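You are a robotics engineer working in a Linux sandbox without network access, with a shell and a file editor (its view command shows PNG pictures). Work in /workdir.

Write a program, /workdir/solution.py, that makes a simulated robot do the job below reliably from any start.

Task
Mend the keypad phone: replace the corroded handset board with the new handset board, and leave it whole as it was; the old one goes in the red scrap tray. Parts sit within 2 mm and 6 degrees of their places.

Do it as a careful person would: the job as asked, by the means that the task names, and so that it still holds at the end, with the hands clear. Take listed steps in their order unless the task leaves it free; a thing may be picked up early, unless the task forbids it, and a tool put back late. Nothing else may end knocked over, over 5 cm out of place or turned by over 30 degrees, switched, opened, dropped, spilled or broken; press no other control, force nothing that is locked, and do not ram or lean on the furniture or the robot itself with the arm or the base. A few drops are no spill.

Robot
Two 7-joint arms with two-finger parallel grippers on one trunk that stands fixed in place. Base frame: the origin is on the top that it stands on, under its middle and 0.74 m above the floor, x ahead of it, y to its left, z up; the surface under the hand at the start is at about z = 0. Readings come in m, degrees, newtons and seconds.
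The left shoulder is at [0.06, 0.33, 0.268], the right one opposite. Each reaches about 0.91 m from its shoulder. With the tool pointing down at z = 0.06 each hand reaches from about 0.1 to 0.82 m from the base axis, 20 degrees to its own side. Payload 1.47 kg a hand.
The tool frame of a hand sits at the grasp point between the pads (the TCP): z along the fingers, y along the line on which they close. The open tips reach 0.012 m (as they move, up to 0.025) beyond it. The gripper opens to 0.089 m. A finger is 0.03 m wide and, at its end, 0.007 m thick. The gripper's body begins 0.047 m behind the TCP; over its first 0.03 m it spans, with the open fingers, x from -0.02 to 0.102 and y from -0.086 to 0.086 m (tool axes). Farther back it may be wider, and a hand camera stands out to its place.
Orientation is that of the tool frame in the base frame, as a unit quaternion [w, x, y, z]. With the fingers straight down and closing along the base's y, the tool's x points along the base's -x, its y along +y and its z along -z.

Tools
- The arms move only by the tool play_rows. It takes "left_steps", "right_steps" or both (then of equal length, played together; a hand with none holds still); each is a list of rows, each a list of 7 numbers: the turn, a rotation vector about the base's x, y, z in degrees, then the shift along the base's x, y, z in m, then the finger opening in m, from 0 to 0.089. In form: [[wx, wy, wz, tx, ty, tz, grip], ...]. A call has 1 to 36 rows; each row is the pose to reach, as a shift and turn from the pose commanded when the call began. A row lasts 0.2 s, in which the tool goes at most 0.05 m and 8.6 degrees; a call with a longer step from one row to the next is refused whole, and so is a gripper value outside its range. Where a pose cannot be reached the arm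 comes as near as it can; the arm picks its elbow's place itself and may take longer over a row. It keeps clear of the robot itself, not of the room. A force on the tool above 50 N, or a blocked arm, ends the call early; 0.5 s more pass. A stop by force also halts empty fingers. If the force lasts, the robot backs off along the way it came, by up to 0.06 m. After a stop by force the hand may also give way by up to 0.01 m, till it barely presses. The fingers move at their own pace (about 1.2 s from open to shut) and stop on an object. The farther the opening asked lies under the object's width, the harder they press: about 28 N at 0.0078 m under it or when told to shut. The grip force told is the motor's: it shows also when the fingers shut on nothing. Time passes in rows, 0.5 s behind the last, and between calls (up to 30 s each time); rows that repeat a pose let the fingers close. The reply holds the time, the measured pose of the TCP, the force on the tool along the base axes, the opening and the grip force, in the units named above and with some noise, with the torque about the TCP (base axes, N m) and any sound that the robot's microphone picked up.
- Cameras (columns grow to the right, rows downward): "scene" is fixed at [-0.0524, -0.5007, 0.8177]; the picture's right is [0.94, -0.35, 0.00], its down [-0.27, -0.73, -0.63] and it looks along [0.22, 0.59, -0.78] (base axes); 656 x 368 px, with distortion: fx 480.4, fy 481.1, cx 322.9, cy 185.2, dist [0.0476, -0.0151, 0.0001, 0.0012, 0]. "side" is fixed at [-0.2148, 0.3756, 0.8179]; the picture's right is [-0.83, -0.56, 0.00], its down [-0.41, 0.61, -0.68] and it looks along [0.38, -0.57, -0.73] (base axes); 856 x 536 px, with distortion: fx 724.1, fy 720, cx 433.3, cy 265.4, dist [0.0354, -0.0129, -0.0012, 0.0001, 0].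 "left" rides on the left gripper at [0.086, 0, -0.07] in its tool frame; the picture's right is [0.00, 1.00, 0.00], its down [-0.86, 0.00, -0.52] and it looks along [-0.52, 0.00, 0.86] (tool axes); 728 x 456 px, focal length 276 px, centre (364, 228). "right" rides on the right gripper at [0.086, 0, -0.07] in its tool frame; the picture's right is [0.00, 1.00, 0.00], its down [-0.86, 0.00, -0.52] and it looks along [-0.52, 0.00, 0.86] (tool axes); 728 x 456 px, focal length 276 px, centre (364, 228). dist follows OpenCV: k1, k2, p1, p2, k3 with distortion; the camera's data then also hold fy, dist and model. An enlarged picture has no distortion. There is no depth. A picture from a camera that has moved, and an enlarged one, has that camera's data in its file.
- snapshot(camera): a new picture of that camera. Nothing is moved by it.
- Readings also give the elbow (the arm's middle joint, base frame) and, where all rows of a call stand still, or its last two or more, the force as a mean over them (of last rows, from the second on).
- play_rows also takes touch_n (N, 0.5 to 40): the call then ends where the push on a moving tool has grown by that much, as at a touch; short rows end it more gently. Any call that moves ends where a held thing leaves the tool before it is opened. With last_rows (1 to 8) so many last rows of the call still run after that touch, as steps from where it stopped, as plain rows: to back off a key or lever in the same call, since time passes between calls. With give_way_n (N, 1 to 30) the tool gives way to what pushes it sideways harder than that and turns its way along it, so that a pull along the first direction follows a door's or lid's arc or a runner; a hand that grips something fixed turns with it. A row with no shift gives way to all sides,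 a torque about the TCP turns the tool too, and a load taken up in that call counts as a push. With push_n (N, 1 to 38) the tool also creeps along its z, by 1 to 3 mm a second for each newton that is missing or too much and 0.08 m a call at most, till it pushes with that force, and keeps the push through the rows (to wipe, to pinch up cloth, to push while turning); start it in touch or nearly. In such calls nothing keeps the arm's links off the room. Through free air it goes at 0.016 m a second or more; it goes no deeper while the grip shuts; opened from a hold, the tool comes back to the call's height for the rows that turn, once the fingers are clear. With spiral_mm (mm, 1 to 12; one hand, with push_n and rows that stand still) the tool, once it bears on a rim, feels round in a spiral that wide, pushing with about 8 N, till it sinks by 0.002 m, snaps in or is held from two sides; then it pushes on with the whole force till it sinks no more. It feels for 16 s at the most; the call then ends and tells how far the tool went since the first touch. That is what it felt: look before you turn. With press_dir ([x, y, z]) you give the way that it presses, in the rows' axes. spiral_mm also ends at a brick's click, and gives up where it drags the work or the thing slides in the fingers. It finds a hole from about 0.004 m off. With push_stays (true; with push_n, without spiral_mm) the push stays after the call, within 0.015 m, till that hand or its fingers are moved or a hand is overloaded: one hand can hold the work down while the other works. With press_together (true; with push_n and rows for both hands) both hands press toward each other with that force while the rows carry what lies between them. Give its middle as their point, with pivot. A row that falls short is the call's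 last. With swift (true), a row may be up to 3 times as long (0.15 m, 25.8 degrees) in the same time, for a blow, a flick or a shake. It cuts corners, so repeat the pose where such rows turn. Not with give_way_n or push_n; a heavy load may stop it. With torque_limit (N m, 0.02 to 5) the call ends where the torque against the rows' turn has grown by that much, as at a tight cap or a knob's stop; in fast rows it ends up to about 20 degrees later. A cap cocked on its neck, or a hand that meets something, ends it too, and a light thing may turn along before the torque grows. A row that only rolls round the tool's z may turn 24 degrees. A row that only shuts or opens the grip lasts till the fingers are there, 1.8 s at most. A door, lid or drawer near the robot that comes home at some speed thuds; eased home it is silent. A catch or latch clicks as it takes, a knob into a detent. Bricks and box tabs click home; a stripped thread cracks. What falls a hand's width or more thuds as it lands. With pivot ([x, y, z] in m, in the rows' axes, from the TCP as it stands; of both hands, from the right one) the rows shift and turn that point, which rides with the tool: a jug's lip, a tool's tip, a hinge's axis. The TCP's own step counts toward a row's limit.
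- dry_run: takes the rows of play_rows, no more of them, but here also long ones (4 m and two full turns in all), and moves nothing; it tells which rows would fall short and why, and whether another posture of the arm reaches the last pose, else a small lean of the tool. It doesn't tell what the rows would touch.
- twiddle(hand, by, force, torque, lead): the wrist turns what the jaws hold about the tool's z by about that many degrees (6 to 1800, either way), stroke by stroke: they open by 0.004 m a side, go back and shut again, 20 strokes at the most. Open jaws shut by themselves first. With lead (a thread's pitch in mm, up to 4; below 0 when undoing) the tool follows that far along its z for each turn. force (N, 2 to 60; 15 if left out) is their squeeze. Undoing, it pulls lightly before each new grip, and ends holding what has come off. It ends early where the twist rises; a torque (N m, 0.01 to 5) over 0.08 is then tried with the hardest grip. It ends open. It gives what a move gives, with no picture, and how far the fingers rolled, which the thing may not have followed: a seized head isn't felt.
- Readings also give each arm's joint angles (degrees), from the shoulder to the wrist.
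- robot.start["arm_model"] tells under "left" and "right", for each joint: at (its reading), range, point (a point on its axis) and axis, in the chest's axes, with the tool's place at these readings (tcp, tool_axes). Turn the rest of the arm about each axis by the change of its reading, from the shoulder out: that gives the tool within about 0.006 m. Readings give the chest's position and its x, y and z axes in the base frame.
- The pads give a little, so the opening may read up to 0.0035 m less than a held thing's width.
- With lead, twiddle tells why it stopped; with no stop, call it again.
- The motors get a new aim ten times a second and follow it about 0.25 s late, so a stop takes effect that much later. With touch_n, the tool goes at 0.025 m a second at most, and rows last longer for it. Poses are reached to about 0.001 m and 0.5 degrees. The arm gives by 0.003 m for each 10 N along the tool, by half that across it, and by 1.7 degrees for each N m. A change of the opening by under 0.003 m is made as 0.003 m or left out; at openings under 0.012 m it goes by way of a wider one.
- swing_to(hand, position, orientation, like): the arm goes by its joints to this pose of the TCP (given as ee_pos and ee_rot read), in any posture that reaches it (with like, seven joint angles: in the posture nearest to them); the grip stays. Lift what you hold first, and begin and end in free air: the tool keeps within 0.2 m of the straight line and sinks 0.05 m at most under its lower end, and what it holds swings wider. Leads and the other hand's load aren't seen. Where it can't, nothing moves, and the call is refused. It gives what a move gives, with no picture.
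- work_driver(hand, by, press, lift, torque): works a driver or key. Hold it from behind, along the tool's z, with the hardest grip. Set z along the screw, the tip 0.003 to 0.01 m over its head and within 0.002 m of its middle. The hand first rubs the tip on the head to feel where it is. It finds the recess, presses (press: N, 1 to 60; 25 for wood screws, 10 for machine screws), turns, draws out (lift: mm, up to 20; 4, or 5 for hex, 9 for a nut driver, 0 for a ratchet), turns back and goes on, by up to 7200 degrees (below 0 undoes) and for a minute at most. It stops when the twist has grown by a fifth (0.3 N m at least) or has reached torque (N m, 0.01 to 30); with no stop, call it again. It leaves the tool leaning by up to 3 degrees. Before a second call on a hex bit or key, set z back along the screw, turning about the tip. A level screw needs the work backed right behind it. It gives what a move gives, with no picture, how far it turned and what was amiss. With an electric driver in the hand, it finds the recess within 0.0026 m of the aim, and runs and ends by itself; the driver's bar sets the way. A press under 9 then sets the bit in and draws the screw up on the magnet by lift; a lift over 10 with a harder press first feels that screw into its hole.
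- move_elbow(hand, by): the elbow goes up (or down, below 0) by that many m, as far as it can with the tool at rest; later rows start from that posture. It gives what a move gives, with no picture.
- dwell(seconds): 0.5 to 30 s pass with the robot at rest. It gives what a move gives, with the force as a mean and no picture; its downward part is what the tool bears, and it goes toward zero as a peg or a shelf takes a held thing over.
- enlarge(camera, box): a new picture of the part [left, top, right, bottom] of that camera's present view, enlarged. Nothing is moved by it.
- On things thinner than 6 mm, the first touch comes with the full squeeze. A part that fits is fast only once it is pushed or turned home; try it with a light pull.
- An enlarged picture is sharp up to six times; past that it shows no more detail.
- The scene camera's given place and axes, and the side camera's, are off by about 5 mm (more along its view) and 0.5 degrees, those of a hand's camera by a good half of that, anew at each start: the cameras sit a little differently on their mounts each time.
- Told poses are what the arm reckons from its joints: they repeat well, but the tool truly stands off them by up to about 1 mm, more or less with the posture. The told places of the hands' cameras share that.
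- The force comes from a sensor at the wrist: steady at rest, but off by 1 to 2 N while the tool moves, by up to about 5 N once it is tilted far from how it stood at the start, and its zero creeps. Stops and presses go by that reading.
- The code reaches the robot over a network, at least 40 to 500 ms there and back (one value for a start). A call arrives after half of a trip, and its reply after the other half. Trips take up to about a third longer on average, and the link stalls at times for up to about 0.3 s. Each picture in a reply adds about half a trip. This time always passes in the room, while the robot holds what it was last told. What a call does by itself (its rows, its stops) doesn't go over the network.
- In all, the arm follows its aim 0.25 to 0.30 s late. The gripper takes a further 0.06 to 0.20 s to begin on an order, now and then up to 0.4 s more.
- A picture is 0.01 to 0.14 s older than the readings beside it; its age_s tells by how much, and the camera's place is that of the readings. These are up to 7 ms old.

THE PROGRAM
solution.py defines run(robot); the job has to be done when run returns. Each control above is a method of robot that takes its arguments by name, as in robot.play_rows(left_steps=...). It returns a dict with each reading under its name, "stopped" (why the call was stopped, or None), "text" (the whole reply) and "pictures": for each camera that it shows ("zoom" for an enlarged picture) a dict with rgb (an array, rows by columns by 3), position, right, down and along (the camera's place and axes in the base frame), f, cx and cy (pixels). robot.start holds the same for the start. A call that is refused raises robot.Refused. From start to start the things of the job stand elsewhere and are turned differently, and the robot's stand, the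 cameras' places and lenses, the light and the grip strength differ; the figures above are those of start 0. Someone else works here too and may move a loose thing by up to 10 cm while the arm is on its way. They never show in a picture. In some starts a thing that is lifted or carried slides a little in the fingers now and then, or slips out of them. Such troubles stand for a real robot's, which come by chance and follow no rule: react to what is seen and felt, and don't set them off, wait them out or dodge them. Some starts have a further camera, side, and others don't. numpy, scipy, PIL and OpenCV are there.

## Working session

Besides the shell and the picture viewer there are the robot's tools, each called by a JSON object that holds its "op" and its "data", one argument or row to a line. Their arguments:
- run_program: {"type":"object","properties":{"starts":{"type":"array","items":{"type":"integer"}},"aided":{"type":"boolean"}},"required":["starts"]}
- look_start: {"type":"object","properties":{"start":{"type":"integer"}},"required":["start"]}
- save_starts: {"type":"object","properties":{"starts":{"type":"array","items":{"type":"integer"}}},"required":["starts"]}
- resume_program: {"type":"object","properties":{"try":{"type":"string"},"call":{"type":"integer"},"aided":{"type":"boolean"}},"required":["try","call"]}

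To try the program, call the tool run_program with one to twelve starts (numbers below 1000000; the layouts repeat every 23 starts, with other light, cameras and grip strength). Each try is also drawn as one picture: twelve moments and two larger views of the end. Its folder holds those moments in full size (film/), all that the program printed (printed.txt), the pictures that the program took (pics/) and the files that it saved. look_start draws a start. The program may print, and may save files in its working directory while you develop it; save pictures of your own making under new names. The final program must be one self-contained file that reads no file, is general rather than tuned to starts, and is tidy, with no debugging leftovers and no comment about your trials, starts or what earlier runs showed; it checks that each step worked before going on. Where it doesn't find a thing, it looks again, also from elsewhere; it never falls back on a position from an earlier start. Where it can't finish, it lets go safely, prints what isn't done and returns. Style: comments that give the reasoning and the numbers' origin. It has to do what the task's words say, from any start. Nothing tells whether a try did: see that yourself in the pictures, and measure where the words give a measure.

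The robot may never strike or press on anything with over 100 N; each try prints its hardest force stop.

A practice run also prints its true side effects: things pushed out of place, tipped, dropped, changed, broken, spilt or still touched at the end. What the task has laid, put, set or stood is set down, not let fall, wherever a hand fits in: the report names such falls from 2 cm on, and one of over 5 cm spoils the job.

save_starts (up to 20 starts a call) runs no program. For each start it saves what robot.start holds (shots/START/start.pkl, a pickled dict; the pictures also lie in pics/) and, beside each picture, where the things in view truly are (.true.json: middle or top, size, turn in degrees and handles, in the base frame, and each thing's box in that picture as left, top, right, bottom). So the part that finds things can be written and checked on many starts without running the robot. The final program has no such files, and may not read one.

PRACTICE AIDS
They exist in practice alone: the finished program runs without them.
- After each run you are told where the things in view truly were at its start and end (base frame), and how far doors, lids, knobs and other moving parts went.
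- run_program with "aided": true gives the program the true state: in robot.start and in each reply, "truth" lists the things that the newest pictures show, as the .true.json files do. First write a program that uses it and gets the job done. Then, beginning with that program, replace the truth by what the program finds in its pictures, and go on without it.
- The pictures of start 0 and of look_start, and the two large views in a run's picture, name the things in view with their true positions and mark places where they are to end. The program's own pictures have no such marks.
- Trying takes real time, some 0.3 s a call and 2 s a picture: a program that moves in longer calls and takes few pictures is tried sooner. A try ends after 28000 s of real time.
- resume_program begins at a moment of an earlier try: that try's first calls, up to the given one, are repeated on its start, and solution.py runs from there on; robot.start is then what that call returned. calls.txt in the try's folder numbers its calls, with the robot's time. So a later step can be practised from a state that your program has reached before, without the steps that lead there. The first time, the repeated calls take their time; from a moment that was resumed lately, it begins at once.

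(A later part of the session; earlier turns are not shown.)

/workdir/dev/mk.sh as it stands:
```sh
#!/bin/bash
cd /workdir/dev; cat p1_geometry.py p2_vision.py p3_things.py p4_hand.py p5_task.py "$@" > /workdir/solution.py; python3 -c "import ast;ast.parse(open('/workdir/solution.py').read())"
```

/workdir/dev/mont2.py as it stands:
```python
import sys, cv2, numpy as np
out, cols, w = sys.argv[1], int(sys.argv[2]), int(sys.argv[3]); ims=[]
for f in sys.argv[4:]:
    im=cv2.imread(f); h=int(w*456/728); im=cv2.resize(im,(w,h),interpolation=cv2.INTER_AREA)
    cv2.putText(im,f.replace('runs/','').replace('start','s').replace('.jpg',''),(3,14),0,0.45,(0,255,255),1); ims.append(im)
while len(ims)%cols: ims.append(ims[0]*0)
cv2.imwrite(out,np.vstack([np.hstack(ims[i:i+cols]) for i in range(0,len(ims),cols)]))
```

```bash
cd /workdir; cat dev/p3_things.py dev/p5_task.py
```

```text
# --------------------------------------------------------------------------------- things
# Sizes are those of the parts themselves, measured on close pictures and with the jaws.

DOWN = pose(roll=180)  # the tool pointing down, its camera on the side of +x
PAD = 15               # half the width of a finger


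def tip_reach(opening):
    """How far the fingertips stand beyond the TCP: they swing on links 55 mm long."""
    return np.sqrt(55 ** 2 - (opening / 2 - 9) ** 2) - 30.05


@dataclass(eq=False)
class Thing:
    name: str
    features: list
    grain: float          # step of the search for it, under half its telling features' size
    alike_ends: bool = False
    face: object = None   # a tint of its face, where another thing has the same outline

    def __post_init__(self):
        self.probes = np.concatenate(self.features)


@dataclass
class Grip:
    """A way to take a part. Its heights are those of the open fingers' lowest corner."""
    width: float         # of the part there
    play: float          # how much wider the jaws open to take it or let it go
    depth: float         # height over the part's underside to go down to
    limit: float         # greatest height that holds; the fingertips are rounded
    corner: float = PAD  # place of the lowest corner, from the part's middle
    pitch: float = 0     # lean of the fingers, which lifts their other corner
    turn: float = 0      # of the fingers about the part's z

    def tool(self, height):
        """The tool's pose in the part's frame."""
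        return (pose(yaw=self.turn) @ pose(self.corner, 0, height, pitch=self.pitch) @ DOWN
                @ pose(-np.copysign(PAD, self.pitch), 0, -tip_reach(self.width + self.play)))


@dataclass(eq=False)
class Part(Thing):
    grip: Grip = None  # the proper one, which fits into the phone
    length: float = 0
    height: float = 0
    hover: float = 6    # height over its seat at which it clears its neighbours
    slack: float = 1.2  # height over its seat up to which a touch means that it is in
    soft: bool = False

    def makeshifts(self):
        """Grips for a part that has fallen among other things, the squarest first.

        They use just one corner of each finger, which finds room nearly anywhere.
        """
        for turn in (0, 90, 30, -30, 60, -60):
            cos, sin = np.abs(pose(yaw=turn)[:2, 0])
            along = self.length * cos + self.grip.width * sin
            across = self.length * sin + self.grip.width * cos
            for share, pitch in product((0, 0.35, -0.35), (12, -12, 30, -30)):
                if across < 80:
                    yield replace(self.grip, width=across, play=4.5, corner=share * along,
                                  pitch=pitch, turn=turn, limit=max(self.grip.limit, 0.8))


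# The cover's sides are flush with the shell's, so the pads keep just above the joint. The
# keys stand 8 mm over that joint.
COVER = Part("front cover", [
    patch(0, 0, 7, 114, 48, RED, wall=7),
    patch(23.5, 0, 7, 34.8, 32, -RED, wall=-1),
    patch(-27, 0, 7, 42, 34, -RED, wall=-1),
], grain=2, grip=Grip(48, 6, 2, 2.5), length=114, height=7, hover=11, slack=2.6)

# The keypad's base lies between fences, so it is taken by its keys, with the fingertips
# standing on the base's rim (37 mm wide, 3 mm high).
KEYPAD = Part("keypad", [
    patch(16.6, 11.3, 7, 6.4, 10, GREEN, wall=2),
    patch(16.6, -11.3, 7, 6.4, 10, RED, wall=2),
    *(patch(x, y, 7, 4.4, 2.9, DARK) for x in (8.2, -0.15, -8.6) for y in (0.1, -11.3)),
    patch(-17, 0.1, 7, 4.4, 2.9, DARK),
], grain=1.2, grip=Grip(32.8, 3.2, 2.4, 5), length=40.5, height=7, soft=True)

# The gap between the display's fences (1.5 mm high) is hardly wider than a finger: leaning
# by 7 degrees puts one corner down in the gap and the other over the fence.
DISPLAY = Part("display", [
    patch(2.85, 0, 4, 34.5, 32.55, DARK),
    patch(-18.8, 0, 4, 5.1, 21.6, AMBER),
], grain=1.5, grip=Grip(36, 3.5, -0.2, 1.6, corner=10, pitch=7), length=43, height=4)

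# In the phone, the fingertips stand on the capsule's fence.
CAPSULE = Part("receiver capsule", [
    patch(0, 0, 4, 6, 14, AMBER),
    *(patch(x, y, 4, 0.9, 0.9, DARK) for x in (-1.2, 1.2) for y in (-5, -3, -1, 1, 3, 5)),
], grain=0.45, alike_ends=True, grip=Grip(14, 6, 0.3, 2.6), length=6, height=4, slack=2.7)

# A board is 1 mm thick and can be reached only through a notch in each side of the shell,
# 3.8 mm deep and just a finger wide: leaning by 12 degrees lets one corner in. On a bare top
# its edges give no hold, but its fences do.
BOARD = dict(grip=Grip(42, 3.5, -2.3, -0.6, corner=11, pitch=12), length=108, height=2.5, slack=2.6)
OLD_BOARD = Part("corroded board", [
    patch(0, 0, 1, 108, 42, OLIVE, wall=1),
], grain=2, alike_ends=True, face=RED, **BOARD)
NEW_BOARD = Part("new board", [
    patch(0, 0, 1, 108, 42, GREEN, wall=1),
    patch(10.8, -1.05, 1, 8.64, 18.9, LIGHT),
    patch(25.92, 3.15, 1, 12.96, 14.7, -GREEN),
    *(patch(x, y, 1, 4.65, 4.65, LIGHT) for x in (-44, -36, -28, -20, -10) for y in (-12, 0, 12)),
], grain=2, **BOARD)

# The frames of the tray and of the rest lie on the surface that takes things.
TRAY = Thing("red scrap tray", [patch(0, 0, 21, 147, 84, RED, wall=25)], 4, alike_ends=True,
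             face=SCARLET)
TRAY_END = Thing("tray's end", [TRAY.probes[TRAY.probes["at"][:, 0] > 15]], 4)  # past the fingers
REST = Thing("cream rest", [patch(0, 0, 0, 200, 160, AMBER, wall=5)], 4, alike_ends=True)

# Places on the rest, a finger's room apart and clear of its pedestals and of the left arm's foot.
PARKING = {COVER: pose(32, 53), KEYPAD: pose(-23, -6), DISPLAY: pose(64, -4), CAPSULE: pose(21, 0)}

# Where the parts lie on a board, whose frame is also that of the cover over it.
ON_BOARD = {CAPSULE: pose(49, 0, 1), DISPLAY: pose(21, 0, 1), KEYPAD: pose(-27, 0, 1)}


def finger_edges(opening):
    """The outline of the fingers as the hand's camera sees it, in the tool's frame."""
    half, tip = opening / 2, tip_reach(opening)
    return np.concatenate([probes for s in (1, -1) for probes in (
        edge((16, s * (half + 7), tip - 4), (16, s * (half + 7), tip - 17), (0, s, 0), DARK, 7),
        edge((15, s * (half + 3), tip - 1), (15, s * (half + 6), tip - 1), (0.71, 0, 0.71), DARK, 7),
        edge((10, s * half, tip - 1), (-10, s * half, tip - 1), (0, -s, 0), DARK, 7),
        edge((-15, s * half, tip - 7), (-15, s * half, tip - 23), (0, -s, 0), DARK, 7))])


def bounds(probes, frame, margin):
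    """The corners of a box round probes, with a margin on all sides."""
    low, high = probes["at"].min(0) - margin, probes["at"].max(0) + margin
    return carry(frame, [(x, y, z) for x in (low[0], high[0]) for y in (low[1], high[1])
                         for z in (low[2] + margin, high[2] - margin)])


def misfit(part, place, goal):
    """How far any point of a part lies aside of its goal, and how far above it."""
    if part.alike_ends:
        place = facing(place, heading(goal))
    off = carry(place, part.probes["at"]) - carry(goal, part.probes["at"])
    return norm(off[:, :2], axis=1).max(), off[:, 2].max()


def lies_at(part, place, goal, aside, above):
    return bool(np.all(np.less(misfit(part, place, goal), (aside, above))))


# --------------------------------------------------------------------------------- the job
# Each step first looks whether its aim is reached, and acts if not. It is repeated until the
# look says so: that checks each action, and mends what has slipped or been moved meanwhile.

TRIES = 8  # of one step


class Repair:
    def __init__(self, robot):
        self.places, self.seats = {}, {}
        self.left, self.right = (Hand(robot, side, self.places) for side in ("left", "right"))
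        self.hand = None  # the one at work

    def steps(self):
        """What is to be done, by which hand, and how."""
        return [
            *((f"take off the {part.name}", self.right, partial(self.lay_aside, part))
              for part in (COVER, KEYPAD, DISPLAY, CAPSULE)),
            ("scrap the corroded board", self.left, self.scrap),
            ("fit the new board", self.left, partial(self.fit, NEW_BOARD)),
            *((f"put back the {part.name}", self.right, partial(self.fit, part))
              for part in (CAPSULE, DISPLAY, KEYPAD)),
            ("click the front cover on", self.right, self.close),
        ]

    def change_to(self, hand):
        """Only one arm has room over the mat."""
        if hand is not self.hand:
            for idle in [self.hand] if self.hand else [self.left, self.right]:
                idle.park()
            self.hand = hand
            hand.enter()

    def persist(self, step):
        for _ in range(TRIES):
            try:
                if step():
                    return
            except Mishap as mishap:
                print(f"Trying again: {mishap}.")
                self.hand.let_go()
        raise Stuck("several tries did not do it")

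    def find_seat(self, part, likely):
        """Find a part that is to come off. If it is still in place, that shows its seat best."""
        self.places.setdefault(part, likely)
        place = self.hand.find(part)
        self.seats.setdefault(part, place if lies_at(part, place, likely, 2.5, 3) else likely)

    def take(self, part):
        """Pick up a part that has just been found; among the fences only its own grip is safe."""
        seated = lies_at(part, self.places[part], self.seats[part], 1.5, 1.6)
        self.hand.pick(part, [part.grip] * 4 if seated else [part.grip, *part.makeshifts()])

    def lay_aside(self, part):
        hand = self.hand
        goal = hand.find(REST) @ PARKING[part]
        if part is COVER:
            self.seats.setdefault(COVER, hand.find(COVER))
        else:
            self.find_seat(part, self.seats[COVER] @ ON_BOARD[part])
        if lies_at(part, self.places[part], goal, 10, 12) and tilt(self.places[part]) < 5:
            return True
        self.take(part)
        hand.bring_over(goal)
        hand.touch_down(goal)
        hand.release()
        return False

    def scrap(self):
        hand = self.hand
        tray = hand.find(TRAY)
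        self.find_seat(OLD_BOARD, self.seats[COVER])
        self.seats[NEW_BOARD] = self.seats[OLD_BOARD]
        # Outside the tray it would be over 60 mm aside, and on its rim 21 mm above.
        if lies_at(OLD_BOARD, self.places[OLD_BOARD], tray, 40, 15):
            return True
        self.take(OLD_BOARD)
        hand.bring_over(tray)
        tray = hand.look(TRAY_END, tray, expected=False)
        if tray is not None:
            hand.touch_down(level(tray))
            tray = hand.look(TRAY_END, tray, expected=False)
        if tray is None:
            # The search needs a free view, and the phone is where the board is easiest to take.
            print("The tray has been moved; the board waits in the phone.")
            hand.seat(self.seats[OLD_BOARD])
        hand.release()
        return False

    def put_in(self, part):
        self.take(part)
        self.hand.seat(self.seats[part])
        self.hand.release()

    def fit(self, part):
        if lies_at(part, self.hand.find(part), self.seats[part], 1.5, 1.1):
            return True
        self.put_in(part)
        return False

    def close(self):
        """Lay the cover on, where it stands 1.3 mm high on its catches, and press it home."""
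        hand, seat = self.hand, self.seats[COVER]
        place = hand.find(COVER)
        if lies_at(COVER, place, seat, 1.5, 2.4):
            for force in (24, 30, 36):
                # The fingers bear on the bar between the windows, ahead of the keys.
                snapped = hand.press(place @ pose(12, 0, COVER.height), force)
                place = hand.find(COVER)
                if lies_at(COVER, place, seat, 1.5, 0.9 if snapped else 0.5):
                    return True
        if norm(shift_between(place, seat)) < 80:
            # It lies askew, or something under it is amiss.
            self.persist(partial(self.lay_aside, COVER))
        for part in ON_BOARD:  # a last look at what it will hide
            self.persist(partial(self.fit, part))
        hand.find(COVER)
        self.put_in(COVER)
        return False


def run(robot):
    repair = Repair(robot)
    steps = repair.steps()
    try:
        while steps:
            _, hand, step = steps[0]
            repair.change_to(hand)
            repair.persist(step)
            steps.pop(0)
    except (Stuck, Mishap, robot.Refused) as trouble:
        print(f"Stopped: {trouble}. Not done: {'; '.join(step[0] for step in steps)}.")
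    if repair.hand:
        with suppress(Mishap, robot.Refused):
            repair.hand.let_go()
            repair.hand.park()
```

```bash
cd /workdir; cat dev/p4_hand.py; cat dev/dbg.py dev/drop.py
```

```text
# ---------------------------------------------------------------------------------- a hand

MOUNT = pose(86.2, 0, -70.3, pitch=-31.13) @ pose(yaw=90)  # the camera in the tool's frame
MIDDLE = pose(245, 0, 0)  # of the mat that both hands reach, where a search begins
TRAVEL = 66     # TCP height at which fingers and load clear the keys, the highest thing at 34
SURVEY = 190    # TCP height from which one picture covers most of the mat
OVERHEAD = 350  # TCP height that clears the leaflet (265 mm), also where a swing sags
ACROSS = [66, -20, 0, 145, 0, 55, 66]  # joint angles of either arm reaching across, elbow up
FITS = 0.65     # share of a thing's probes that have to agree; look-alikes stay below it
BODY = [(102, 0, -47), (0, 86, -47), (0, -86, -47)]  # where the gripper stands out the most
# Leans to try on a part that has slid or fallen; a fit makes up the rest.
LEANS = [pose()] + [pose(pitch=lean * np.cos(way), roll=lean * np.sin(way))
                    for lean in (4, 9, 18, 30, 42) for way in np.radians(range(0, 360, 45))]


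def clear(tool):
    """A pose of the tool, raised if need be to the height for travelling."""
    return raised(tool, max(0, TRAVEL - tool[2, 3]))


class Hand:
    def __init__(self, robot, side, places):
        self.robot, self.side = robot, side
        self.places = places  # where each thing was last seen or let go; both hands share it
        self.outward = 1 if side == "left" else -1
        self.inward = -70 * self.outward  # the tool's heading in the middle of the wrist's range
        self.read(robot.start)
        self.opening = self.spread = 89  # as asked now, and as it was before the last grip
        self.lens = robot.start["pictures"][side]
        self.mount, self.mount_error, self.calibrated = MOUNT, np.eye(4), False
        self.held = self.hold = None  # the part in the jaws and its pose in the tool's frame

    # ---- moving

    def read(self, reply):
        w, x, y, z = reply[f"{self.side}_ee_rot"]
        self.tool = pose(*np.multiply(reply[f"{self.side}_ee_pos"], 1000))
        self.tool[:3, :3] = Rotation.from_quat([x, y, z, w]).as_matrix()
        self.width = 1000 * reply[f"{self.side}_grip_width"]
        self.squeeze = reply[f"{self.side}_finger_force"]
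        self.told = reply["text"]

    def play(self, poses, touch=None):
        """Pass through poses, a row each. Tells whether a touch ended it.

        Rows count from the last reading, so an error in one call never adds to the next.
        """
        rows = [[*turn_between(self.tool, p), *shift_between(self.tool, p) / 1000,
                 self.opening / 1000] for p in poses]
        options = {"touch_n": touch} if touch else {}
        reply = self.robot.play_rows(**{f"{self.side}_steps": np.array(rows).tolist()}, **options)
        self.read(reply)
        if self.held and not self.holds():
            raise Mishap(f"the {self.held.name} slipped out of the fingers")
        if reply["stopped"] and not touch:
            raise Mishap(f"the {self.side} hand was stopped: {reply['stopped']}")
        return bool(reply["stopped"])

    def move(self, *targets, stride=30.0, touch=None):
        """Go through poses in straight lines, resting a row at each so as to cut no corner."""
        poses = [self.tool]
        for target in targets:
            start = poses[-1]
            shift, turn = shift_between(start, target), turn_between(start, target)
            count = int(max(norm(shift) / stride, norm(turn) / 7)) + 1
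            poses += [moved(start, shift * k, turn * k) for k in np.arange(1, count + 1) / count]
            poses.append(target)
        for first in range(1, len(poses), 36):
            if self.play(poses[first:first + 36], touch):
                return True
            if not touch and norm(shift_between(self.tool, poses[first:first + 36][-1])) > 8:
                raise Mishap(f"the {self.side} hand cannot reach there")
        return False

    def creep(self, *targets):
        """Move slowly among the things on the mat, ready to stop at one."""
        if self.move(*targets, stride=4, touch=5):
            raise Mishap(f"something is in the {self.side} hand's way")

    def travel(self, target):
        """Go to a pose over the top of all things on the mat, and warily down among them."""
        if norm(shift_between(self.tool, target)[:2]) > 3 or target[2, 3] > TRAVEL - 1:
            way = [clear(self.tool), clear(target)]
            # The wrist turns by 170 degrees to either side of its inward heading, not round.
            inward = pose(*way[0][:3, 3], yaw=self.inward) @ DOWN
            if np.ptp([heading(inv(inward) @ tool) for tool in way]) > 170:
                way.insert(1, inward)
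            self.move(*way, stride=25 if self.held else 35)
        if target[2, 3] < TRAVEL - 1:
            self.creep(target)

    def settle(self, target):
        """Come to within 0.35 mm and 0.3 degrees of a pose.

        The arm ignores steps under a millimetre and ends each longer one about half a
        millimetre off, so it hops aside and comes back until its reading is right. It makes
        up for half of the error only, since the other half is chance.
        """
        for n in range(10):
            shift, turn = shift_between(self.tool, target), turn_between(self.tool, target)
            if np.abs(shift[:2]).max() < 0.35 and abs(turn[2]) < 0.3 and abs(shift[2]) < 1:
                return
            aside = moved(target, (6 * np.cos(2.4 * n), 6 * np.sin(2.4 * n), 1.5), (0, 0, 2))
            self.creep(aside, moved(self.tool, shift / 2, turn / 2))

    def lower(self, distance, up=(0, 0, 1)):
        """Go down till a touch; short rows keep the overshoot under a newton."""
        return self.move(moved(self.tool, np.multiply(up, -distance)), stride=0.6, touch=1.5)

    def set_jaws(self, opening):
        self.opening = opening
        self.play([self.tool] * 3)

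    def holds(self):
        return self.squeeze > 5 and self.width > 3  # jaws shut on nothing squeeze, too

    def swing(self, target):
        x, y, z, w = Rotation.from_matrix(target[:3, :3]).as_quat().tolist()
        self.read(self.robot.swing_to(hand=self.side, position=(target[:3, 3] / 1000).tolist(),
                                      orientation=[w, x, y, z], like=ACROSS))

    def park(self):
        """Go up and out to the arm's own side, where the other arm has the whole mat."""
        self.move(raised(self.tool, max(0, OVERHEAD - self.tool[2, 3])), stride=40)
        self.swing(pose(330, 520 * self.outward, OVERHEAD, yaw=90 * self.outward) @ DOWN)

    def enter(self):
        self.swing(pose(230, 0, OVERHEAD) @ DOWN)
        if not self.calibrated:
            self.calibrate()

    # ---- looking

    def view(self, points=None):
        """A picture enlarged round points in space, or else the camera's whole view."""
        size = np.array(self.lens["rgb"].shape[1::-1])
        middle, share = size / 2, 1
        if points is not None:
            local = carry(inv(self.tool @ self.mount @ self.mount_error), points)
            pixels = self.lens["f"] * local[:, :2] / np.maximum(local[:, 2:], 1)
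            share = np.clip((np.ptp(pixels, axis=0) / size).max(), 1 / 6, 1)  # sharp to six times
            middle = (pixels.min(0) + pixels.max(0)) / 2 + (self.lens["cx"], self.lens["cy"])
        corner = np.clip(middle - share * size / 2, 0, (1 - share) * size)
        box = np.rint([*corner, *corner + share * size]).astype(int).tolist()
        view = View(self.robot.enlarge(camera=self.side, box=box)["pictures"]["zoom"],
                    self.mount_error)
        self.tool = view.told @ inv(self.mount)
        return view

    def vantages(self, near):
        """Poses for a wide look round a place, clear of the arms' feet and the leaflet."""
        for x, y in ((-10, 0), (-80, -110), (-80, 110), (50, -110), (50, 110)):
            yield pose(np.clip(near[0, 3] + x, 150, 280), np.clip(near[1, 3] + y, -210, 210),
                       SURVEY) @ DOWN

    def calibrate(self):
        """Find how the camera really sits on its mount, from where it sees the fingers."""
        self.opening = 50  # all of both fingers' outline shows
        for vantage in self.vantages(MIDDLE):
            self.travel(vantage)
            self.set_jaws(self.opening)
            probes, tool = finger_edges(self.width), self.tool
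            view = self.view(bounds(probes, tool, 8))
            # The mount is off by up to about 6 mm, but by only 0.3 degrees.
            seen, quality = max((view.fit(probes, tool @ pose(z=z), 3.4, lean=0.3, swing=0.3)
                                 for z in (-4, 0, 4)), key=lambda fit: fit[1])
            if quality > 0.85:
                self.mount = inv(tool) @ view.told
                self.mount_error = inv(view.told) @ tool @ inv(seen) @ view.told
                self.calibrated = True
                return
        raise Stuck(f"the {self.side} camera does not show its fingers clearly")

    def look(self, thing, guess, span=10, swing=15, expected=True):
        """The thing's pose, if it shows near a guess from where the hand is now.

        Fingers and glare may hide half of it, so less will do just where it is expected.
        """
        probes = thing.probes.copy()
        if thing is self.held and thing.soft and self.width < thing.grip.width:
            probes["at"][:, 1] *= self.width / thing.grip.width  # else it would seem farther off
        view = self.view(bounds(probes, guess, span + 3))
        fits = []
        for lean in LEANS if isinstance(thing, Part) else LEANS[:1]:
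            frame = guess @ lean
            starts = [frame, *view.candidates(probes, frame, span, swing, thing.grain, 3)]
            fits += [view.fit(probes, start, thing.grain) for start in starts]
            seen, quality = max(fits, key=lambda fit: fit[1])
            if quality > FITS + 0.1:
                break
            fits.append(view.fit(probes, seen, thing.grain))
        if thing.face is not None and view.face(probes, seen) @ thing.face < 0:
            return None
        expected = expected and misfit(thing, seen, guess)[0] < 2.5 and tilt(inv(guess) @ seen) < 5
        return seen if quality >= (0.4 if expected else FITS) else None

    def inspect(self, thing, guess):
        """Go over a thing and measure it from there."""
        for _ in range(2):
            if isinstance(thing, Part):
                self.opening = thing.grip.width + thing.grip.play
                self.travel(clear(level(guess) @ thing.grip.tool(thing.height + 8)))
            else:
                self.travel(next(self.vantages(guess)))
            seen = self.look(thing, guess)
            if seen is None or norm(shift_between(guess, seen)) < 5:
                break
            guess = seen
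        return seen

    def sightings(self, thing):
        """Likely poses of a thing: its last place, then what shows in wide views round it."""
        if thing in self.places:
            yield self.places[thing]
        grain = max(thing.grain, 1.4)  # a pixel of the wide view is about 1.2 mm
        for vantage in self.vantages(self.places.get(thing, MIDDLE)):
            self.travel(vantage)
            view = self.view()
            # Things lie on the mat or a rest (2 to 14 mm high) or on the phone (26 mm).
            starts = [start for height in (7, 22) for start in view.candidates(
                thing.probes, pose(*vantage[:2, 3], height), 220, 180, grain, 6)]
            fits = [view.fit(thing.probes, start, grain) for start in starts]
            for guess, quality in sorted(fits, key=lambda fit: -fit[1])[:4]:
                if quality > 0.4:
                    self.travel(next(self.vantages(guess)))
                    seen = self.look(thing, guess, span=25, swing=180, expected=False)
                    if seen is not None:
                        yield facing(seen, self.inward * 2 / 3) if thing.alike_ends else seen

    def find(self, thing):
        """A thing's pose as it is now. The hand ends over it."""
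        for guess in self.sightings(thing):
            seen = self.inspect(thing, guess)
            if seen is not None:
                self.places[thing] = seen if isinstance(thing, Part) else level(seen)
                return self.places[thing]
        raise Stuck(f"the {thing.name} is nowhere to be seen")

    # ---- handling

    def measure_hold(self):
        """See where the held part sits in the fingers now, as it may slide. Tells if it shows."""
        seen = self.look(self.held, self.tool @ self.hold, swing=35)
        if seen is not None:
            self.hold = inv(self.tool) @ seen
        return seen is not None

    def clasp(self, part, place, grip):
        """Bring the fingers down on both sides of a part and shut them."""
        over, up = place @ grip.tool(part.height + 3), place[:3, 2]
        self.opening = self.spread = grip.width + grip.play
        self.travel(over)
        self.settle(over)
        target = place @ grip.tool(grip.depth)
        touched = self.lower(up @ shift_between(target, self.tool), up)
        if touched and grip.depth + up @ shift_between(target, self.tool) > grip.limit:
            raise Mishap(f"the fingers do not get down round the {part.name}")
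        seen = self.look(part, place)
        if seen is None or misfit(part, seen, place)[0] > 2:
            raise Mishap(f"the {part.name} does not show between the fingers")
        self.set_jaws(max(grip.width - 8, 0))  # the full grip
        if not self.holds() or min(abs(self.width - w) for w in (part.grip.width, part.length)) > 3:
            raise Mishap(f"the jaws shut to {self.width:.1f} mm, not on the {part.name}")

    def pick(self, part, grips):
        """Take a part that has just been found by the first grip that holds, and lift it clear."""
        place = self.places[part] if tilt(self.places[part]) > 4 else level(self.places[part])
        for grip in grips:
            if carry(place @ grip.tool(0), BODY)[:, 2].min() < 30:  # it could strike the phone
                continue
            try:
                self.clasp(part, place, grip)
                break
            except Mishap as mishap:
                print(f"Trying another grip: {mishap}.")
                self.release()
                if not lies_at(part, self.find(part), place, 3, 3):
                    raise Mishap(f"the {part.name} has moved") from mishap
        else:
            raise Stuck(f"no grip takes the {part.name}")
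        self.held, self.hold = part, inv(self.tool) @ place
        if self.move(raised(self.tool, 6), stride=1, touch=20):
            raise Mishap(f"the {part.name} does not come free")
        lifted = clear(self.tool)
        self.move(lifted, clear(level(lifted @ self.hold) @ inv(self.hold)), stride=10)
        self.measure_hold()

    def bring_over(self, goal):
        self.travel(clear(goal @ inv(self.hold)))
        self.measure_hold()

    def touch_down(self, goal):
        """Lower the held part onto whatever surface lies at a place, by feel."""
        self.travel(raised(goal, 12) @ inv(self.hold))
        if not self.lower(20):
            raise Mishap(f"there is nothing under the {self.held.name} to put it on")

    def seat(self, goal):
        """Bring the held part over its seat, line it up and lower it in."""
        part, over = self.held, raised(goal, self.held.hover)
        self.bring_over(goal)
        for _ in range(4):
            self.travel(over @ inv(self.hold))
            self.settle(over @ inv(self.hold))
            if not self.measure_hold() or misfit(part, self.tool @ self.hold, over)[0] > 0.7:
                continue
            self.lower(part.hover + 2)
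            if misfit(part, self.tool @ self.hold, goal)[1] < part.slack:
                return
            self.move(raised(self.tool, part.hover), stride=2)
            self.measure_hold()
        raise Mishap(f"the {part.name} does not go into its seat")

    def release(self):
        """Open just enough to free the part, and rise."""
        if self.held:
            self.places[self.held], self.held = self.tool @ self.hold, None
        self.set_jaws(self.spread)
        self.move(raised(self.tool, 8), clear(raised(self.tool, 8)), stride=4)

    def let_go(self):
        """After a mishap: set down what is still held, open and rise."""
        if self.held and self.holds():
            with suppress(Mishap):
                self.lower(self.tool[2, 3] - 20)
        self.release()

    def press(self, spot, force):
        """Push with the fingertips on a spot. Tells whether something was heard to snap."""
        self.opening = 16  # the fingers' links stand upright, so the push does not spread them
        self.travel(raised(spot, 4) @ DOWN @ pose(z=-tip_reach(self.opening)))
        if not self.lower(7):
            raise Mishap("there is nothing there to press on")
        give = 0.7 * force  # arm and vice give by about 0.5 mm a newton
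        self.move(raised(self.tool, -give), stride=give / 30, touch=force)
        snapped = "heard" in self.told
        self.play([raised(self.tool, share * (give + 5)) for share in (0.3, 0.6, 1, 1)])
        return snapped


# ======================= development only
import pickle, traceback
_log = open("log.txt", "w"); _n = [0]; _clock = [0]
def log(*a): _log.write(" ".join(str(x) for x in a) + "\n"); _log.flush()
def un(T):
    if T is None: return "None"
    a = Rotation.from_matrix(T[:3, :3]).as_euler("ZYX", degrees=True)
    return "(%.2f %.2f %.2f|%.2f %.2f %.2f)" % (*T[:3, 3], *a)
def _fmt(a):
    if isinstance(a, Grip): return "G(t%d c%.0f p%d w%.0f)" % (a.turn, a.corner, a.pitch, a.width)
    return a.name if isinstance(a, Thing) else un(a) if isinstance(a, np.ndarray) and a.shape == (4, 4) else ("%.2f" % a if isinstance(a, float) else str(a))
_print = print
def print(*a): _print(*a); log("PRINT", *a)
_read = Hand.read
def read(self, reply):
    _read(self, reply); _clock[0] = reply["clock"]; s = self.side
    _n[0] += reply is not self.robot.start
    extra = [l for l in reply["text"].split("\n") if not l.startswith(("left_", "right_", "clock", "chest", "stopped")) and "joints allow" not in l and l.strip()]
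    self.F = reply[s + "_contact_force"]; self.J = reply[s + "_joint angles"]
    log("      #%d t%.0f" % (_n[0], reply["clock"]), s[0], un(self.tool @ DOWN), "F", self.F, "w%.1f" % self.width, self.squeeze, (reply.get("stopped") or "")[:90], *(extra if reply is not self.robot.start else []))
Hand.read = read
_init = View.__init__
def init(self, picture, e):
    _init(self, picture, e); _n[0] += 1; self.n = _n[0]; self.best = []; View.last = self
    name = "v%03d" % _n[0]
    cv2.imwrite(name + ".jpg", picture["rgb"][:, :, ::-1], [1, 95])
    pickle.dump(({k: v for k, v in picture.items() if k != "rgb"}, e), open(name + ".pkl", "wb"))
View.__init__ = init
_fit = View.fit
def fit(self, *a, **k):
    r = _fit(self, *a, **k); self.best.append(round(float(r[1]), 2)); return r
View.fit = fit
def _wrap(name):
    f = getattr(Hand, name)
    def g(self, *a, **k):
        if name not in ("look", "measure_hold"): log("  " if name in ("settle", "lower", "inspect") else "", ">", name, *map(_fmt, a), k or "")
        r = f(self, *a, **k)
        if name == "look": log("    look v%03d" % View.last.n, a[0].name, un(r), "q", max(View.last.best), len(View.last.best))
        if name == "measure_hold": log("    grip", un(inv(self.hold) @ DOWN))
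        if name == "calibrate": log("    cal v%03d" % View.last.n, un(self.mount_error), un(self.mount), View.last.best)
        if name == "swing": log("    J", self.J)
        return r
    setattr(Hand, name, g)
for _name in "look measure_hold calibrate find clasp seat touch_down bring_over release settle lower let_go swing press".split(): _wrap(_name)
_misfit = misfit
def misfit(*a):
    r = _misfit(*a); log("    misfit %.2f %.2f" % r); return r
_run = run
def run(robot):
    try: _run(robot)
    except Exception: log(traceback.format_exc()); _print(traceback.format_exc()[-400:])
    log("END", _clock[0])

# ======================= development only: let parts go in mid-carry, to see how they land
import os, time
_rng = [None]; _drops = {}; _shot = [0]
_bring = Hand.bring_over
def bring_over(self, goal):
    part = self.held
    target = clear(goal @ inv(self.hold))
    dist = norm(shift_between(self.tool, target))
    if dist > 40 and _drops.get(part, 0) < NDROP:
        _drops[part] = _drops.get(part, 0) + 1
        start = self.tool; shift, turn = shift_between(start, target), turn_between(start, target)
        count = int(max(dist / 25, norm(turn) / 7)) + 1
        k = _rng[0].integers(0, max(1, int(count * 0.7)))
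        ph = _rng[0].uniform(0, 1)
        rows = [[*(turn * min(1, (i + ph) / count)), *(shift * min(1, (i + ph) / count) / 1000), (self.width + 12 if i >= k else self.opening) / 1000] for i in range(min(count, k + 5))]
        self.read(self.robot.play_rows(**{f"{self.side}_steps": np.array(rows).tolist()}))
        at = moved(start, shift * min(1, (k + 1) / count))
        self.held = None; self.opening = 89
        log("DROP", part.name, un(at))
        back = self.tool
        self.travel(pose(np.clip(at[0, 3] - 10, 150, 280), at[1, 3], 140) @ DOWN)
        v = self.view(carry(pose(*at[:2, 3], 10), [(x, y, 0) for x in (-60, 60) for y in (-70, 70)]))
        _shot[0] += 1
        cv2.imwrite("drop%02d_%s.jpg" % (_shot[0], part.name.split()[-1]), v.rgb[:, :, ::-1].astype(np.uint8))
        self.travel(back)
        self.places[part] = self.tool @ self.hold
        raise Mishap(f"the {part.name} was let go on purpose")
    return _bring(self, goal)
Hand.bring_over = bring_over
def run(robot):
    _rng[0] = np.random.default_rng(int(robot.start["pictures"]["scene"]["rgb"].sum()) % 100000)
    repair = Repair(robot)
    for name, hand, step in repair.steps()[:NSTEP]:
        try:
            repair.change_to(hand); repair.persist(step); log("RESULT ok", name)
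        except (Stuck, Mishap, robot.Refused) as t:
            print("RESULT FAIL", name, t)
            try: repair.hand.let_go()
            except Exception: pass
        except Exception:
            log(traceback.format_exc()); _print(traceback.format_exc()[-400:]); break
    log("END", _clock[0])
NDROP, NSTEP = 1, 6
_print = lambda *a: None
import builtins
def print(*a):
    log("PRINT", *a)
    if "RESULT" in a[0]: builtins.print(*a)
```

```bash
cd /workdir; dev/mk.sh dbg.py; echo ok
```

```text
ok
```

{"op": "run_program", "data": {
  "starts": [13,14]
}}

```text
start 13: the program ran to its end; ended at 483 s after 281 calls; force stops 0; side effects: none; picture: runs/026_start13/film.png
truly, at the start (base frame, m): new handset board middle [0.077, -0.13, 0.015], turned -105.0 degrees; keypad middle [0.163, 0.0, 0.031], turned -90.0 degrees; small display middle [0.211, 0.0, 0.029], turned -90.0 degrees; front cover middle [0.19, 0.0, 0.029], turned -90.0 degrees; scrap top [0.241, -0.185, 0.006], turned -103.0 degrees; leaflet middle [0.478, 0.077, 0.133], turned -89.0 degrees; washer middle [0.247, -0.447, 0.015], turned -90.0 degrees; washer middle [0.247, -0.492, 0.015], turned -90.0 degrees; cream cover rest middle [0.185, 0.185, 0.008], turned -90.0 degrees; thumb nut middle [0.247, -0.56, 0.014], turned -90.0 degrees; clamp jaw middle [0.18, -0.451, 0.015], turned -90.0 degrees; red scrap tray middle [0.241, -0.185, 0.015], turned -103.0 degrees; grey clamp rest middle [0.185, -0.515, 0.008], turned -90.0 degrees; leaflet middle [0.469, -0.74, 0.133], turned -90.0 degrees
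truly, at the end (base frame, m): new handset board middle [0.19, 0.0, 0.027], turned -90.0 degrees; keypad middle [0.163, 0.0, 0.031], turned -90.0 degrees; small display middle [0.212, 0.0, 0.029], turned -90.0 degrees; receiver capsule middle [0.239, 0.0, 0.029], turned -90.0 degrees; front cover middle [0.19, 0.0, 0.029], turned -90.0 degrees; corroded handset board middle [0.241, -0.185, 0.007], turned 167.0 degrees; scrap top [0.241, -0.185, 0.006], turned -103.0 degrees; washer middle [0.247, -0.492, 0.015], turned -90.0 degrees; thumb nut middle [0.247, -0.56, 0.014], turned -90.0 degrees; washer middle [0.247, -0.447, 0.015], turned -90.0 degrees; cleaned circuit board middle [0.185, -0.545, 0.015], turned -90.0 degrees; brown return box right front ear middle [0.271, 0.631, 0.002], turned to -0.0 degrees (shut 90.0, open 0.0); leaflet middle [0.469, -0.74, 0.133], turned -90.0 degrees; clamp jaw middle [0.18, -0.451, 0.015], turned -90.0 degrees; grey clamp rest middle [0.185, -0.515, 0.008], turned -90.0 degrees; mended orange phone middle [0.15, 0.465, 0.008], turned -90.0 degrees
truly, parts that move: brown return box right front ear turns from 90 (shut) to 0 (open) degrees: -0 at the start, -0 to -0 on the way, -0 at the end; brown return box inner wall turns from 90 (shut) to 0 (open) degrees: -0 at the start, -0 to -0 on the way, -0 at the end; brown return box left front ear turns from 90 (shut) to 0 (open) degrees: -0 at the start, -0 to -0 on the way, -0 at the end

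start 14: the program ran to its end; ended at 427 s after 225 calls; force stops 0; side effects: none; picture: runs/026_start14/film.png
truly, at the start (base frame, m): new handset board middle [0.116, -0.129, 0.015], turned -89.0 degrees; keypad middle [0.163, 0.0, 0.031], turned -90.0 degrees; small display middle [0.211, 0.0, 0.029], turned -90.0 degrees; front cover middle [0.19, 0.0, 0.029], turned -90.0 degrees; scrap top [0.31, -0.042, 0.006], turned -86.0 degrees; leaflet middle [0.483, 0.1, 0.133], turned -92.0 degrees; red scrap tray middle [0.31, -0.042, 0.015], turned -86.0 degrees; cream cover rest middle [0.185, 0.185, 0.008], turned -90.0 degrees; purple board rest middle [0.117, -0.167, 0.008], turned -89.0 degrees; washer middle [0.247, -0.447, 0.015], turned -90.0 degrees
truly, at the end (base frame, m): new handset board middle [0.19, 0.0, 0.027], turned -90.0 degrees; keypad middle [0.161, 0.179, 0.01], turned -90.0 degrees; small display middle [0.249, 0.181, 0.009], turned -90.0 degrees; receiver capsule middle [0.239, 0.002, 0.03], turned -89.0 degrees; front cover middle [0.217, 0.238, 0.01], turned -90.0 degrees; corroded handset board middle [0.31, -0.042, 0.007], turned -176.0 degrees; scrap top [0.31, -0.042, 0.006], turned -86.0 degrees; washer middle [0.247, -0.492, 0.015], turned -90.0 degrees; thumb nut middle [0.247, -0.56, 0.014], turned -90.0 degrees; washer middle [0.247, -0.447, 0.015], turned -90.0 degrees; cleaned circuit board middle [0.185, -0.545, 0.015], turned -90.0 degrees; leaflet middle [0.469, -0.74, 0.133], turned -90.0 degrees; brown return box right front ear middle [0.271, 0.631, 0.002], turned to -0.0 degrees (shut 90.0, open 0.0); clamp jaw middle [0.18, -0.451, 0.015], turned -90.0 degrees; grey clamp rest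 middle [0.185, -0.515, 0.008], turned -90.0 degrees; mended orange phone middle [0.15, 0.465, 0.008], turned -90.0 degrees
truly, parts that move: brown return box right front ear turns from 90 (shut) to 0 (open) degrees: -0 at the start, -0 to -0 on the way, -0 at the end; brown return box inner wall turns from 90 (shut) to 0 (open) degrees: -0 at the start, -0 to -0 on the way, -0 at the end; brown return box front wall turns from 90 (shut) to 0 (open) degrees: -0 at the start, -0 to -0 on the way, -0 at the end; brown return box right side turns from 90 (shut) to 0 (open) degrees: 0 at the start, 0 to 0 on the way, 0 at the end
Trying another grip: the fingers do not get down round the receiver capsule.
Trying another grip: the fingers do not get down round the receiver capsule.
Trying another grip: the fingers do not get down round the receiver capsule.
Trying another grip: the jaws shut to 6.4 mm, not on the receiver capsule.
Stopped: no grip takes the receiver capsule. Not done: put back the receiver capsule; put back the display; put back the keypad; click the front cover on.
```

```bash
cd /workdir; grep -n "receiver capsule" runs/026_start14/log.txt | tail -50 | cut -c1-150; cat dev/lg.sh
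```

```text
170: > find receiver capsule 
173:    look v086 receiver capsule (239.47 0.18 26.70|-0.11 0.15 0.29) q 1.0 4
177: > clasp receiver capsule (239.47 0.18 26.70|-0.11 0.00 0.00) G(t0 c15 p0 w14) 
183:    look v089 receiver capsule (239.12 0.04 27.02|-0.11 0.30 0.15) q 1.0 4
189:    look v093 receiver capsule (239.39 0.31 39.87|0.55 0.28 0.88) q 0.91 4
194:    look v095 receiver capsule (206.04 184.98 38.54|-0.19 -0.20 0.03) q 0.95 4
207: > find receiver capsule 
210:    look v103 receiver capsule (206.29 185.42 6.66|-0.14 0.55 0.00) q 1.0 4
337: > find receiver capsule 
340:    look v171 receiver capsule (206.64 185.61 6.73|-0.21 0.38 0.07) q 1.0 4
343: > clasp receiver capsule (206.64 185.61 6.73|-0.21 0.00 0.00) G(t0 c15 p0 w14) 
349:    look v174 receiver capsule (206.55 185.50 6.54|-0.17 0.25 0.09) q 0.96 4
355:    look v178 receiver capsule (206.35 184.93 40.15|-0.33 0.38 -1.65) q 0.96 4
361:    look v180 receiver capsule (239.43 0.54 40.67|0.34 -0.05 -0.34) q 0.96 4
368:    look v184 receiver capsule (239.53 0.71 33.27|0.03 -0.05 0.36) q 0.96 4
377: > find receiver capsule 
380:    look v189 receiver capsule (239.19 1.42 27.60|1.44 0.06 4.83) q 1.0 4
383: > clasp receiver capsule (239.19 1.42 27.60|1.44 0.06 4.83) G(t0 c15 p0 w14) 
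389:PRINT Trying another grip: the fingers do not get down round the receiver capsule.
393: > find receiver capsule 
396:    look v196 receiver capsule (239.15 1.18 27.66|0.98 0.31 5.62) q 1.0 4
398: > clasp receiver capsule (239.19 1.42 27.60|1.44 0.06 4.83) G(t0 c15 p0 w14) 
403:PRINT Trying another grip: the fingers do not get down round the receiver capsule.
407: > find receiver capsule 
410:    look v202 receiver capsule (239.33 1.06 27.55|1.20 0.29 5.71) q 1.0 4
412: > clasp receiver capsule (239.19 1.42 27.60|1.44 0.06 4.83) G(t0 c15 p0 w14) 
421:PRINT Trying another grip: the fingers do not get down round the receiver capsule.
425: > find receiver capsule 
428:    look v212 receiver capsule (239.42 1.00 27.68|1.27 0.31 5.59) q 1.0 4
430: > clasp receiver capsule (239.19 1.42 27.60|1.44 0.06 4.83) G(t0 c15 p0 w14) 
437:    look v216 receiver capsule (238.94 1.29 27.97|1.34 0.29 5.48) q 1.0 4
440:PRINT Trying another grip: the jaws shut to 6.4 mm, not on the receiver capsule.
444: > find receiver capsule 
447:    look v221 receiver capsule (239.17 1.95 27.73|1.44 0.27 5.93) q 1.0 4
449:PRINT Stopped: no grip takes the receiver capsule. Not done: put back the receiver capsule; put back the display; put back the keypad; click the f
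#!/bin/bash
# lg.sh run pattern before after : compact log round the first match
f=/workdir/runs/$1/log.txt; n=$(grep -n -m1 -E "$2" $f | cut -d: -f1); a=$((n-${3:-10})); [ $a -lt 1 ] && a=1
sed -n "${a},$((n+${4:-20}))p" $f | grep -v "> settle" | sed -e 's/^ *//' -e 's/stopped in row \([0-9]*\) ([a-z ]*): the force on the tool changed.*/TOUCH\1/' -e 's/receiver //' | cut -c1-${W:-170}
```

```bash
cd /workdir; sed -n '355,449p' runs/026_start14/log.txt | grep -v "> settle" | sed -e 's/^ *//' -e 's/stopped in row \([0-9]*\) ([a-z ]*): the force on the tool changed.*/TOUCH\1/' -e 's/receiver //' | cut -c1-140; python3 dev/mont2.py /tmp/m.png 2 728 runs/026_start14/v184.jpg runs/026_start14/v189.jpg runs/026_start14/v216.jpg runs/026_start14/v221.jpg
```

```text
look v178 capsule (206.35 184.93 40.15|-0.33 0.38 -1.65) q 0.96 4
grip (-0.19 -0.71 25.35|0.14 -0.13 1.79)
> seat (239.47 0.18 26.70|-0.11 0.15 0.29) 
> bring_over (239.47 0.18 26.70|-0.11 0.15 0.29) 
#179 t350 r (239.50 0.00 66.00|0.34 -0.12 1.72) F [0.5, 0.2, -0.3] w13.9 16.4 
misfit 0.30 0.06
look v180 capsule (239.43 0.54 40.67|0.34 -0.05 -0.34) q 0.96 4
grip (-0.26 -0.81 25.24|-0.09 -0.05 2.08)
#181 t352 r (240.10 -1.00 58.00|-0.23 0.00 2.41) F [0.5, 0.3, -0.2] w13.9 16.3 
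#182 t354 r (239.40 -1.20 58.00|0.01 0.34 2.75) F [0.4, 0.1, -0.2] w13.9 16.3 
#183 t356 r (239.30 -0.50 58.10|-0.12 -0.11 2.41) F [0.5, 0.3, -0.4] w13.9 16.1 
misfit 0.26 0.40
look v184 capsule (239.53 0.71 33.27|0.03 -0.05 0.36) q 0.96 4
grip (-0.26 -0.82 25.23|-0.11 -0.03 2.09)
misfit 0.54 0.58
> lower 8 
#185 t359 r (239.50 0.10 54.20|-0.00 -0.11 2.41) F [0.6, 0.4, 0.2] w13.9 15.8 TOUCH9
misfit 0.94 2.29
> release 
#186 t361 r (239.50 0.00 54.40|-0.00 -0.11 2.41) F [0.4, 0.2, 0.5] w20.3 0.1 
#187 t363 r (239.10 -0.70 66.10|-0.00 -0.11 2.41) F [0.4, 0.3, -0.4] w20.3 0.1 
> find capsule 
#188 t365 r (239.50 1.40 66.00|0.00 0.34 0.11) F [0.6, 0.1, -0.2] w20.3 0.0 
misfit 0.75 -0.84
look v189 capsule (239.19 1.42 27.60|1.44 0.06 4.83) q 1.0 4
misfit 1.06 1.43
misfit 1.06 1.43
> clasp capsule (239.19 1.42 27.60|1.44 0.06 4.83) G(t0 c15 p0 w14) 
#190 t367 r (240.60 -1.60 59.60|1.50 0.17 4.59) F [0.5, 0.3, -0.3] w20.3 0.1 
#191 t369 r (239.10 -1.00 59.00|1.49 -0.06 4.93) F [0.4, 0.2, -0.2] w20.3 0.1 
> lower 6.25 [ 0.00314386 -0.08406187  0.99645558] 
#192 t371 r (239.20 -0.50 55.20|1.49 -0.06 4.93) F [0.4, 0.2, 0.1] w20.3 0.0 TOUCH10
PRINT Trying another grip: the fingers do not get down round the capsule.
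> release 
#193 t373 r (239.20 -0.50 55.20|1.49 -0.06 4.93) F [0.2, 0.1, 0.1] w20.3 0.0 
#194 t375 r (239.10 -1.10 66.10|1.49 -0.06 4.93) F [0.5, 0.1, -0.5] w20.3 0.1 
> find capsule 
#195 t376 r (239.50 1.50 65.70|1.60 -0.11 -0.12) F [0.4, 0.1, -0.2] w20.3 0.1 
misfit 0.31 0.15
look v196 capsule (239.15 1.18 27.66|0.98 0.31 5.62) q 1.0 4
misfit 0.31 0.15
> clasp capsule (239.19 1.42 27.60|1.44 0.06 4.83) G(t0 c15 p0 w14) 
#197 t378 r (239.30 -1.30 59.30|1.27 0.18 4.70) F [0.5, -0.1, -0.1] w20.3 0.2 
> lower 6.58 [ 0.00314386 -0.08406187  0.99645558] 
#198 t381 r (239.70 -1.10 55.20|1.27 0.18 4.70) F [0.7, 0.2, 0.0] w20.3 0.1 TOUCH9
PRINT Trying another grip: the fingers do not get down round the capsule.
> release 
#199 t382 r (239.70 -1.10 55.20|1.27 0.18 4.70) F [0.6, 0.1, 0.0] w20.3 0.0 
#200 t385 r (240.00 -0.80 65.60|1.27 0.18 4.70) F [0.5, 0.2, -0.5] w20.3 0.1 
> find capsule 
#201 t386 r (238.70 1.00 66.10|0.80 -0.23 0.34) F [0.5, 0.1, -0.4] w20.3 0.1 
misfit 0.24 -0.09
look v202 capsule (239.33 1.06 27.55|1.20 0.29 5.71) q 1.0 4
misfit 0.47 0.06
> clasp capsule (239.19 1.42 27.60|1.44 0.06 4.83) G(t0 c15 p0 w14) 
#203 t388 r (238.40 -1.10 60.10|1.84 0.04 4.70) F [0.5, 0.1, -0.6] w20.3 0.1 
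#204 t390 r (239.30 -0.60 59.90|1.61 0.05 4.70) F [0.5, 0.2, -0.2] w20.3 0.0 
#205 t392 r (239.70 -1.30 59.30|1.38 0.06 4.70) F [0.5, 0.2, -0.5] w20.3 0.1 
#206 t394 r (239.40 -0.90 59.90|1.72 0.04 4.70) F [0.7, 0.3, -0.3] w20.3 0.0 
#207 t396 r (239.50 -1.40 59.30|1.15 0.07 4.70) F [0.7, 0.2, -0.3] w20.3 0.0 
> lower 6.59 [ 0.00314386 -0.08406187  0.99645558] 
#208 t399 r (239.20 -1.60 55.00|1.15 0.07 4.59) F [0.6, 0.4, 0.0] w20.3 0.0 TOUCH9
PRINT Trying another grip: the fingers do not get down round the capsule.
> release 
#209 t401 r (239.20 -1.50 55.00|1.15 0.07 4.70) F [0.6, 0.3, 0.1] w20.3 0.0 
#210 t403 r (239.10 -1.50 66.20|1.15 0.07 4.70) F [0.9, 0.4, -0.5] w20.3 0.1 
> find capsule 
#211 t404 r (239.70 1.70 66.00|1.26 -0.00 0.11) F [0.6, 0.2, -0.3] w20.3 0.1 
misfit 0.12 0.14
look v212 capsule (239.42 1.00 27.68|1.27 0.31 5.59) q 1.0 4
misfit 0.55 0.16
> clasp capsule (239.19 1.42 27.60|1.44 0.06 4.83) G(t0 c15 p0 w14) 
#213 t406 r (239.40 -1.70 59.30|1.49 0.05 4.93) F [0.7, 0.1, -0.2] w20.3 0.0 
#214 t408 r (239.00 -1.20 59.20|1.49 0.05 4.93) F [0.8, 0.1, -0.3] w20.3 0.1 
> lower 6.47 [ 0.00314386 -0.08406187  0.99645558] 
#215 t411 r (238.40 -0.90 54.80|1.50 0.17 4.82) F [0.4, 0.2, 0.1] w20.3 0.1 TOUCH10
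misfit 0.29 0.45
look v216 capsule (238.94 1.29 27.97|1.34 0.29 5.48) q 1.0 4
misfit 0.29 0.45
#217 t413 r (239.00 -0.40 56.80|1.49 0.05 5.04) F [0.5, -0.3, 2.8] w6.4 0.0 
PRINT Trying another grip: the jaws shut to 6.4 mm, not on the capsule.
> release 
#218 t415 r (238.30 -1.20 55.20|1.49 0.05 4.93) F [0.5, -0.4, 1.2] w19.7 0.1 
#219 t417 r (238.40 -1.10 66.10|1.49 0.05 5.04) F [0.6, 0.2, -0.4] w19.7 0.1 
> find capsule 
#220 t419 r (239.40 0.40 65.60|1.37 0.23 -0.34) F [0.8, 0.1, -0.3] w19.7 0.0 
misfit 0.97 0.09
look v221 capsule (239.17 1.95 27.73|1.44 0.27 5.93) q 1.0 4
misfit 0.47 0.26
PRINT Stopped: no grip takes the capsule. Not done: put back the receiver capsule; put back the display; put back the keypad; click the fron
```

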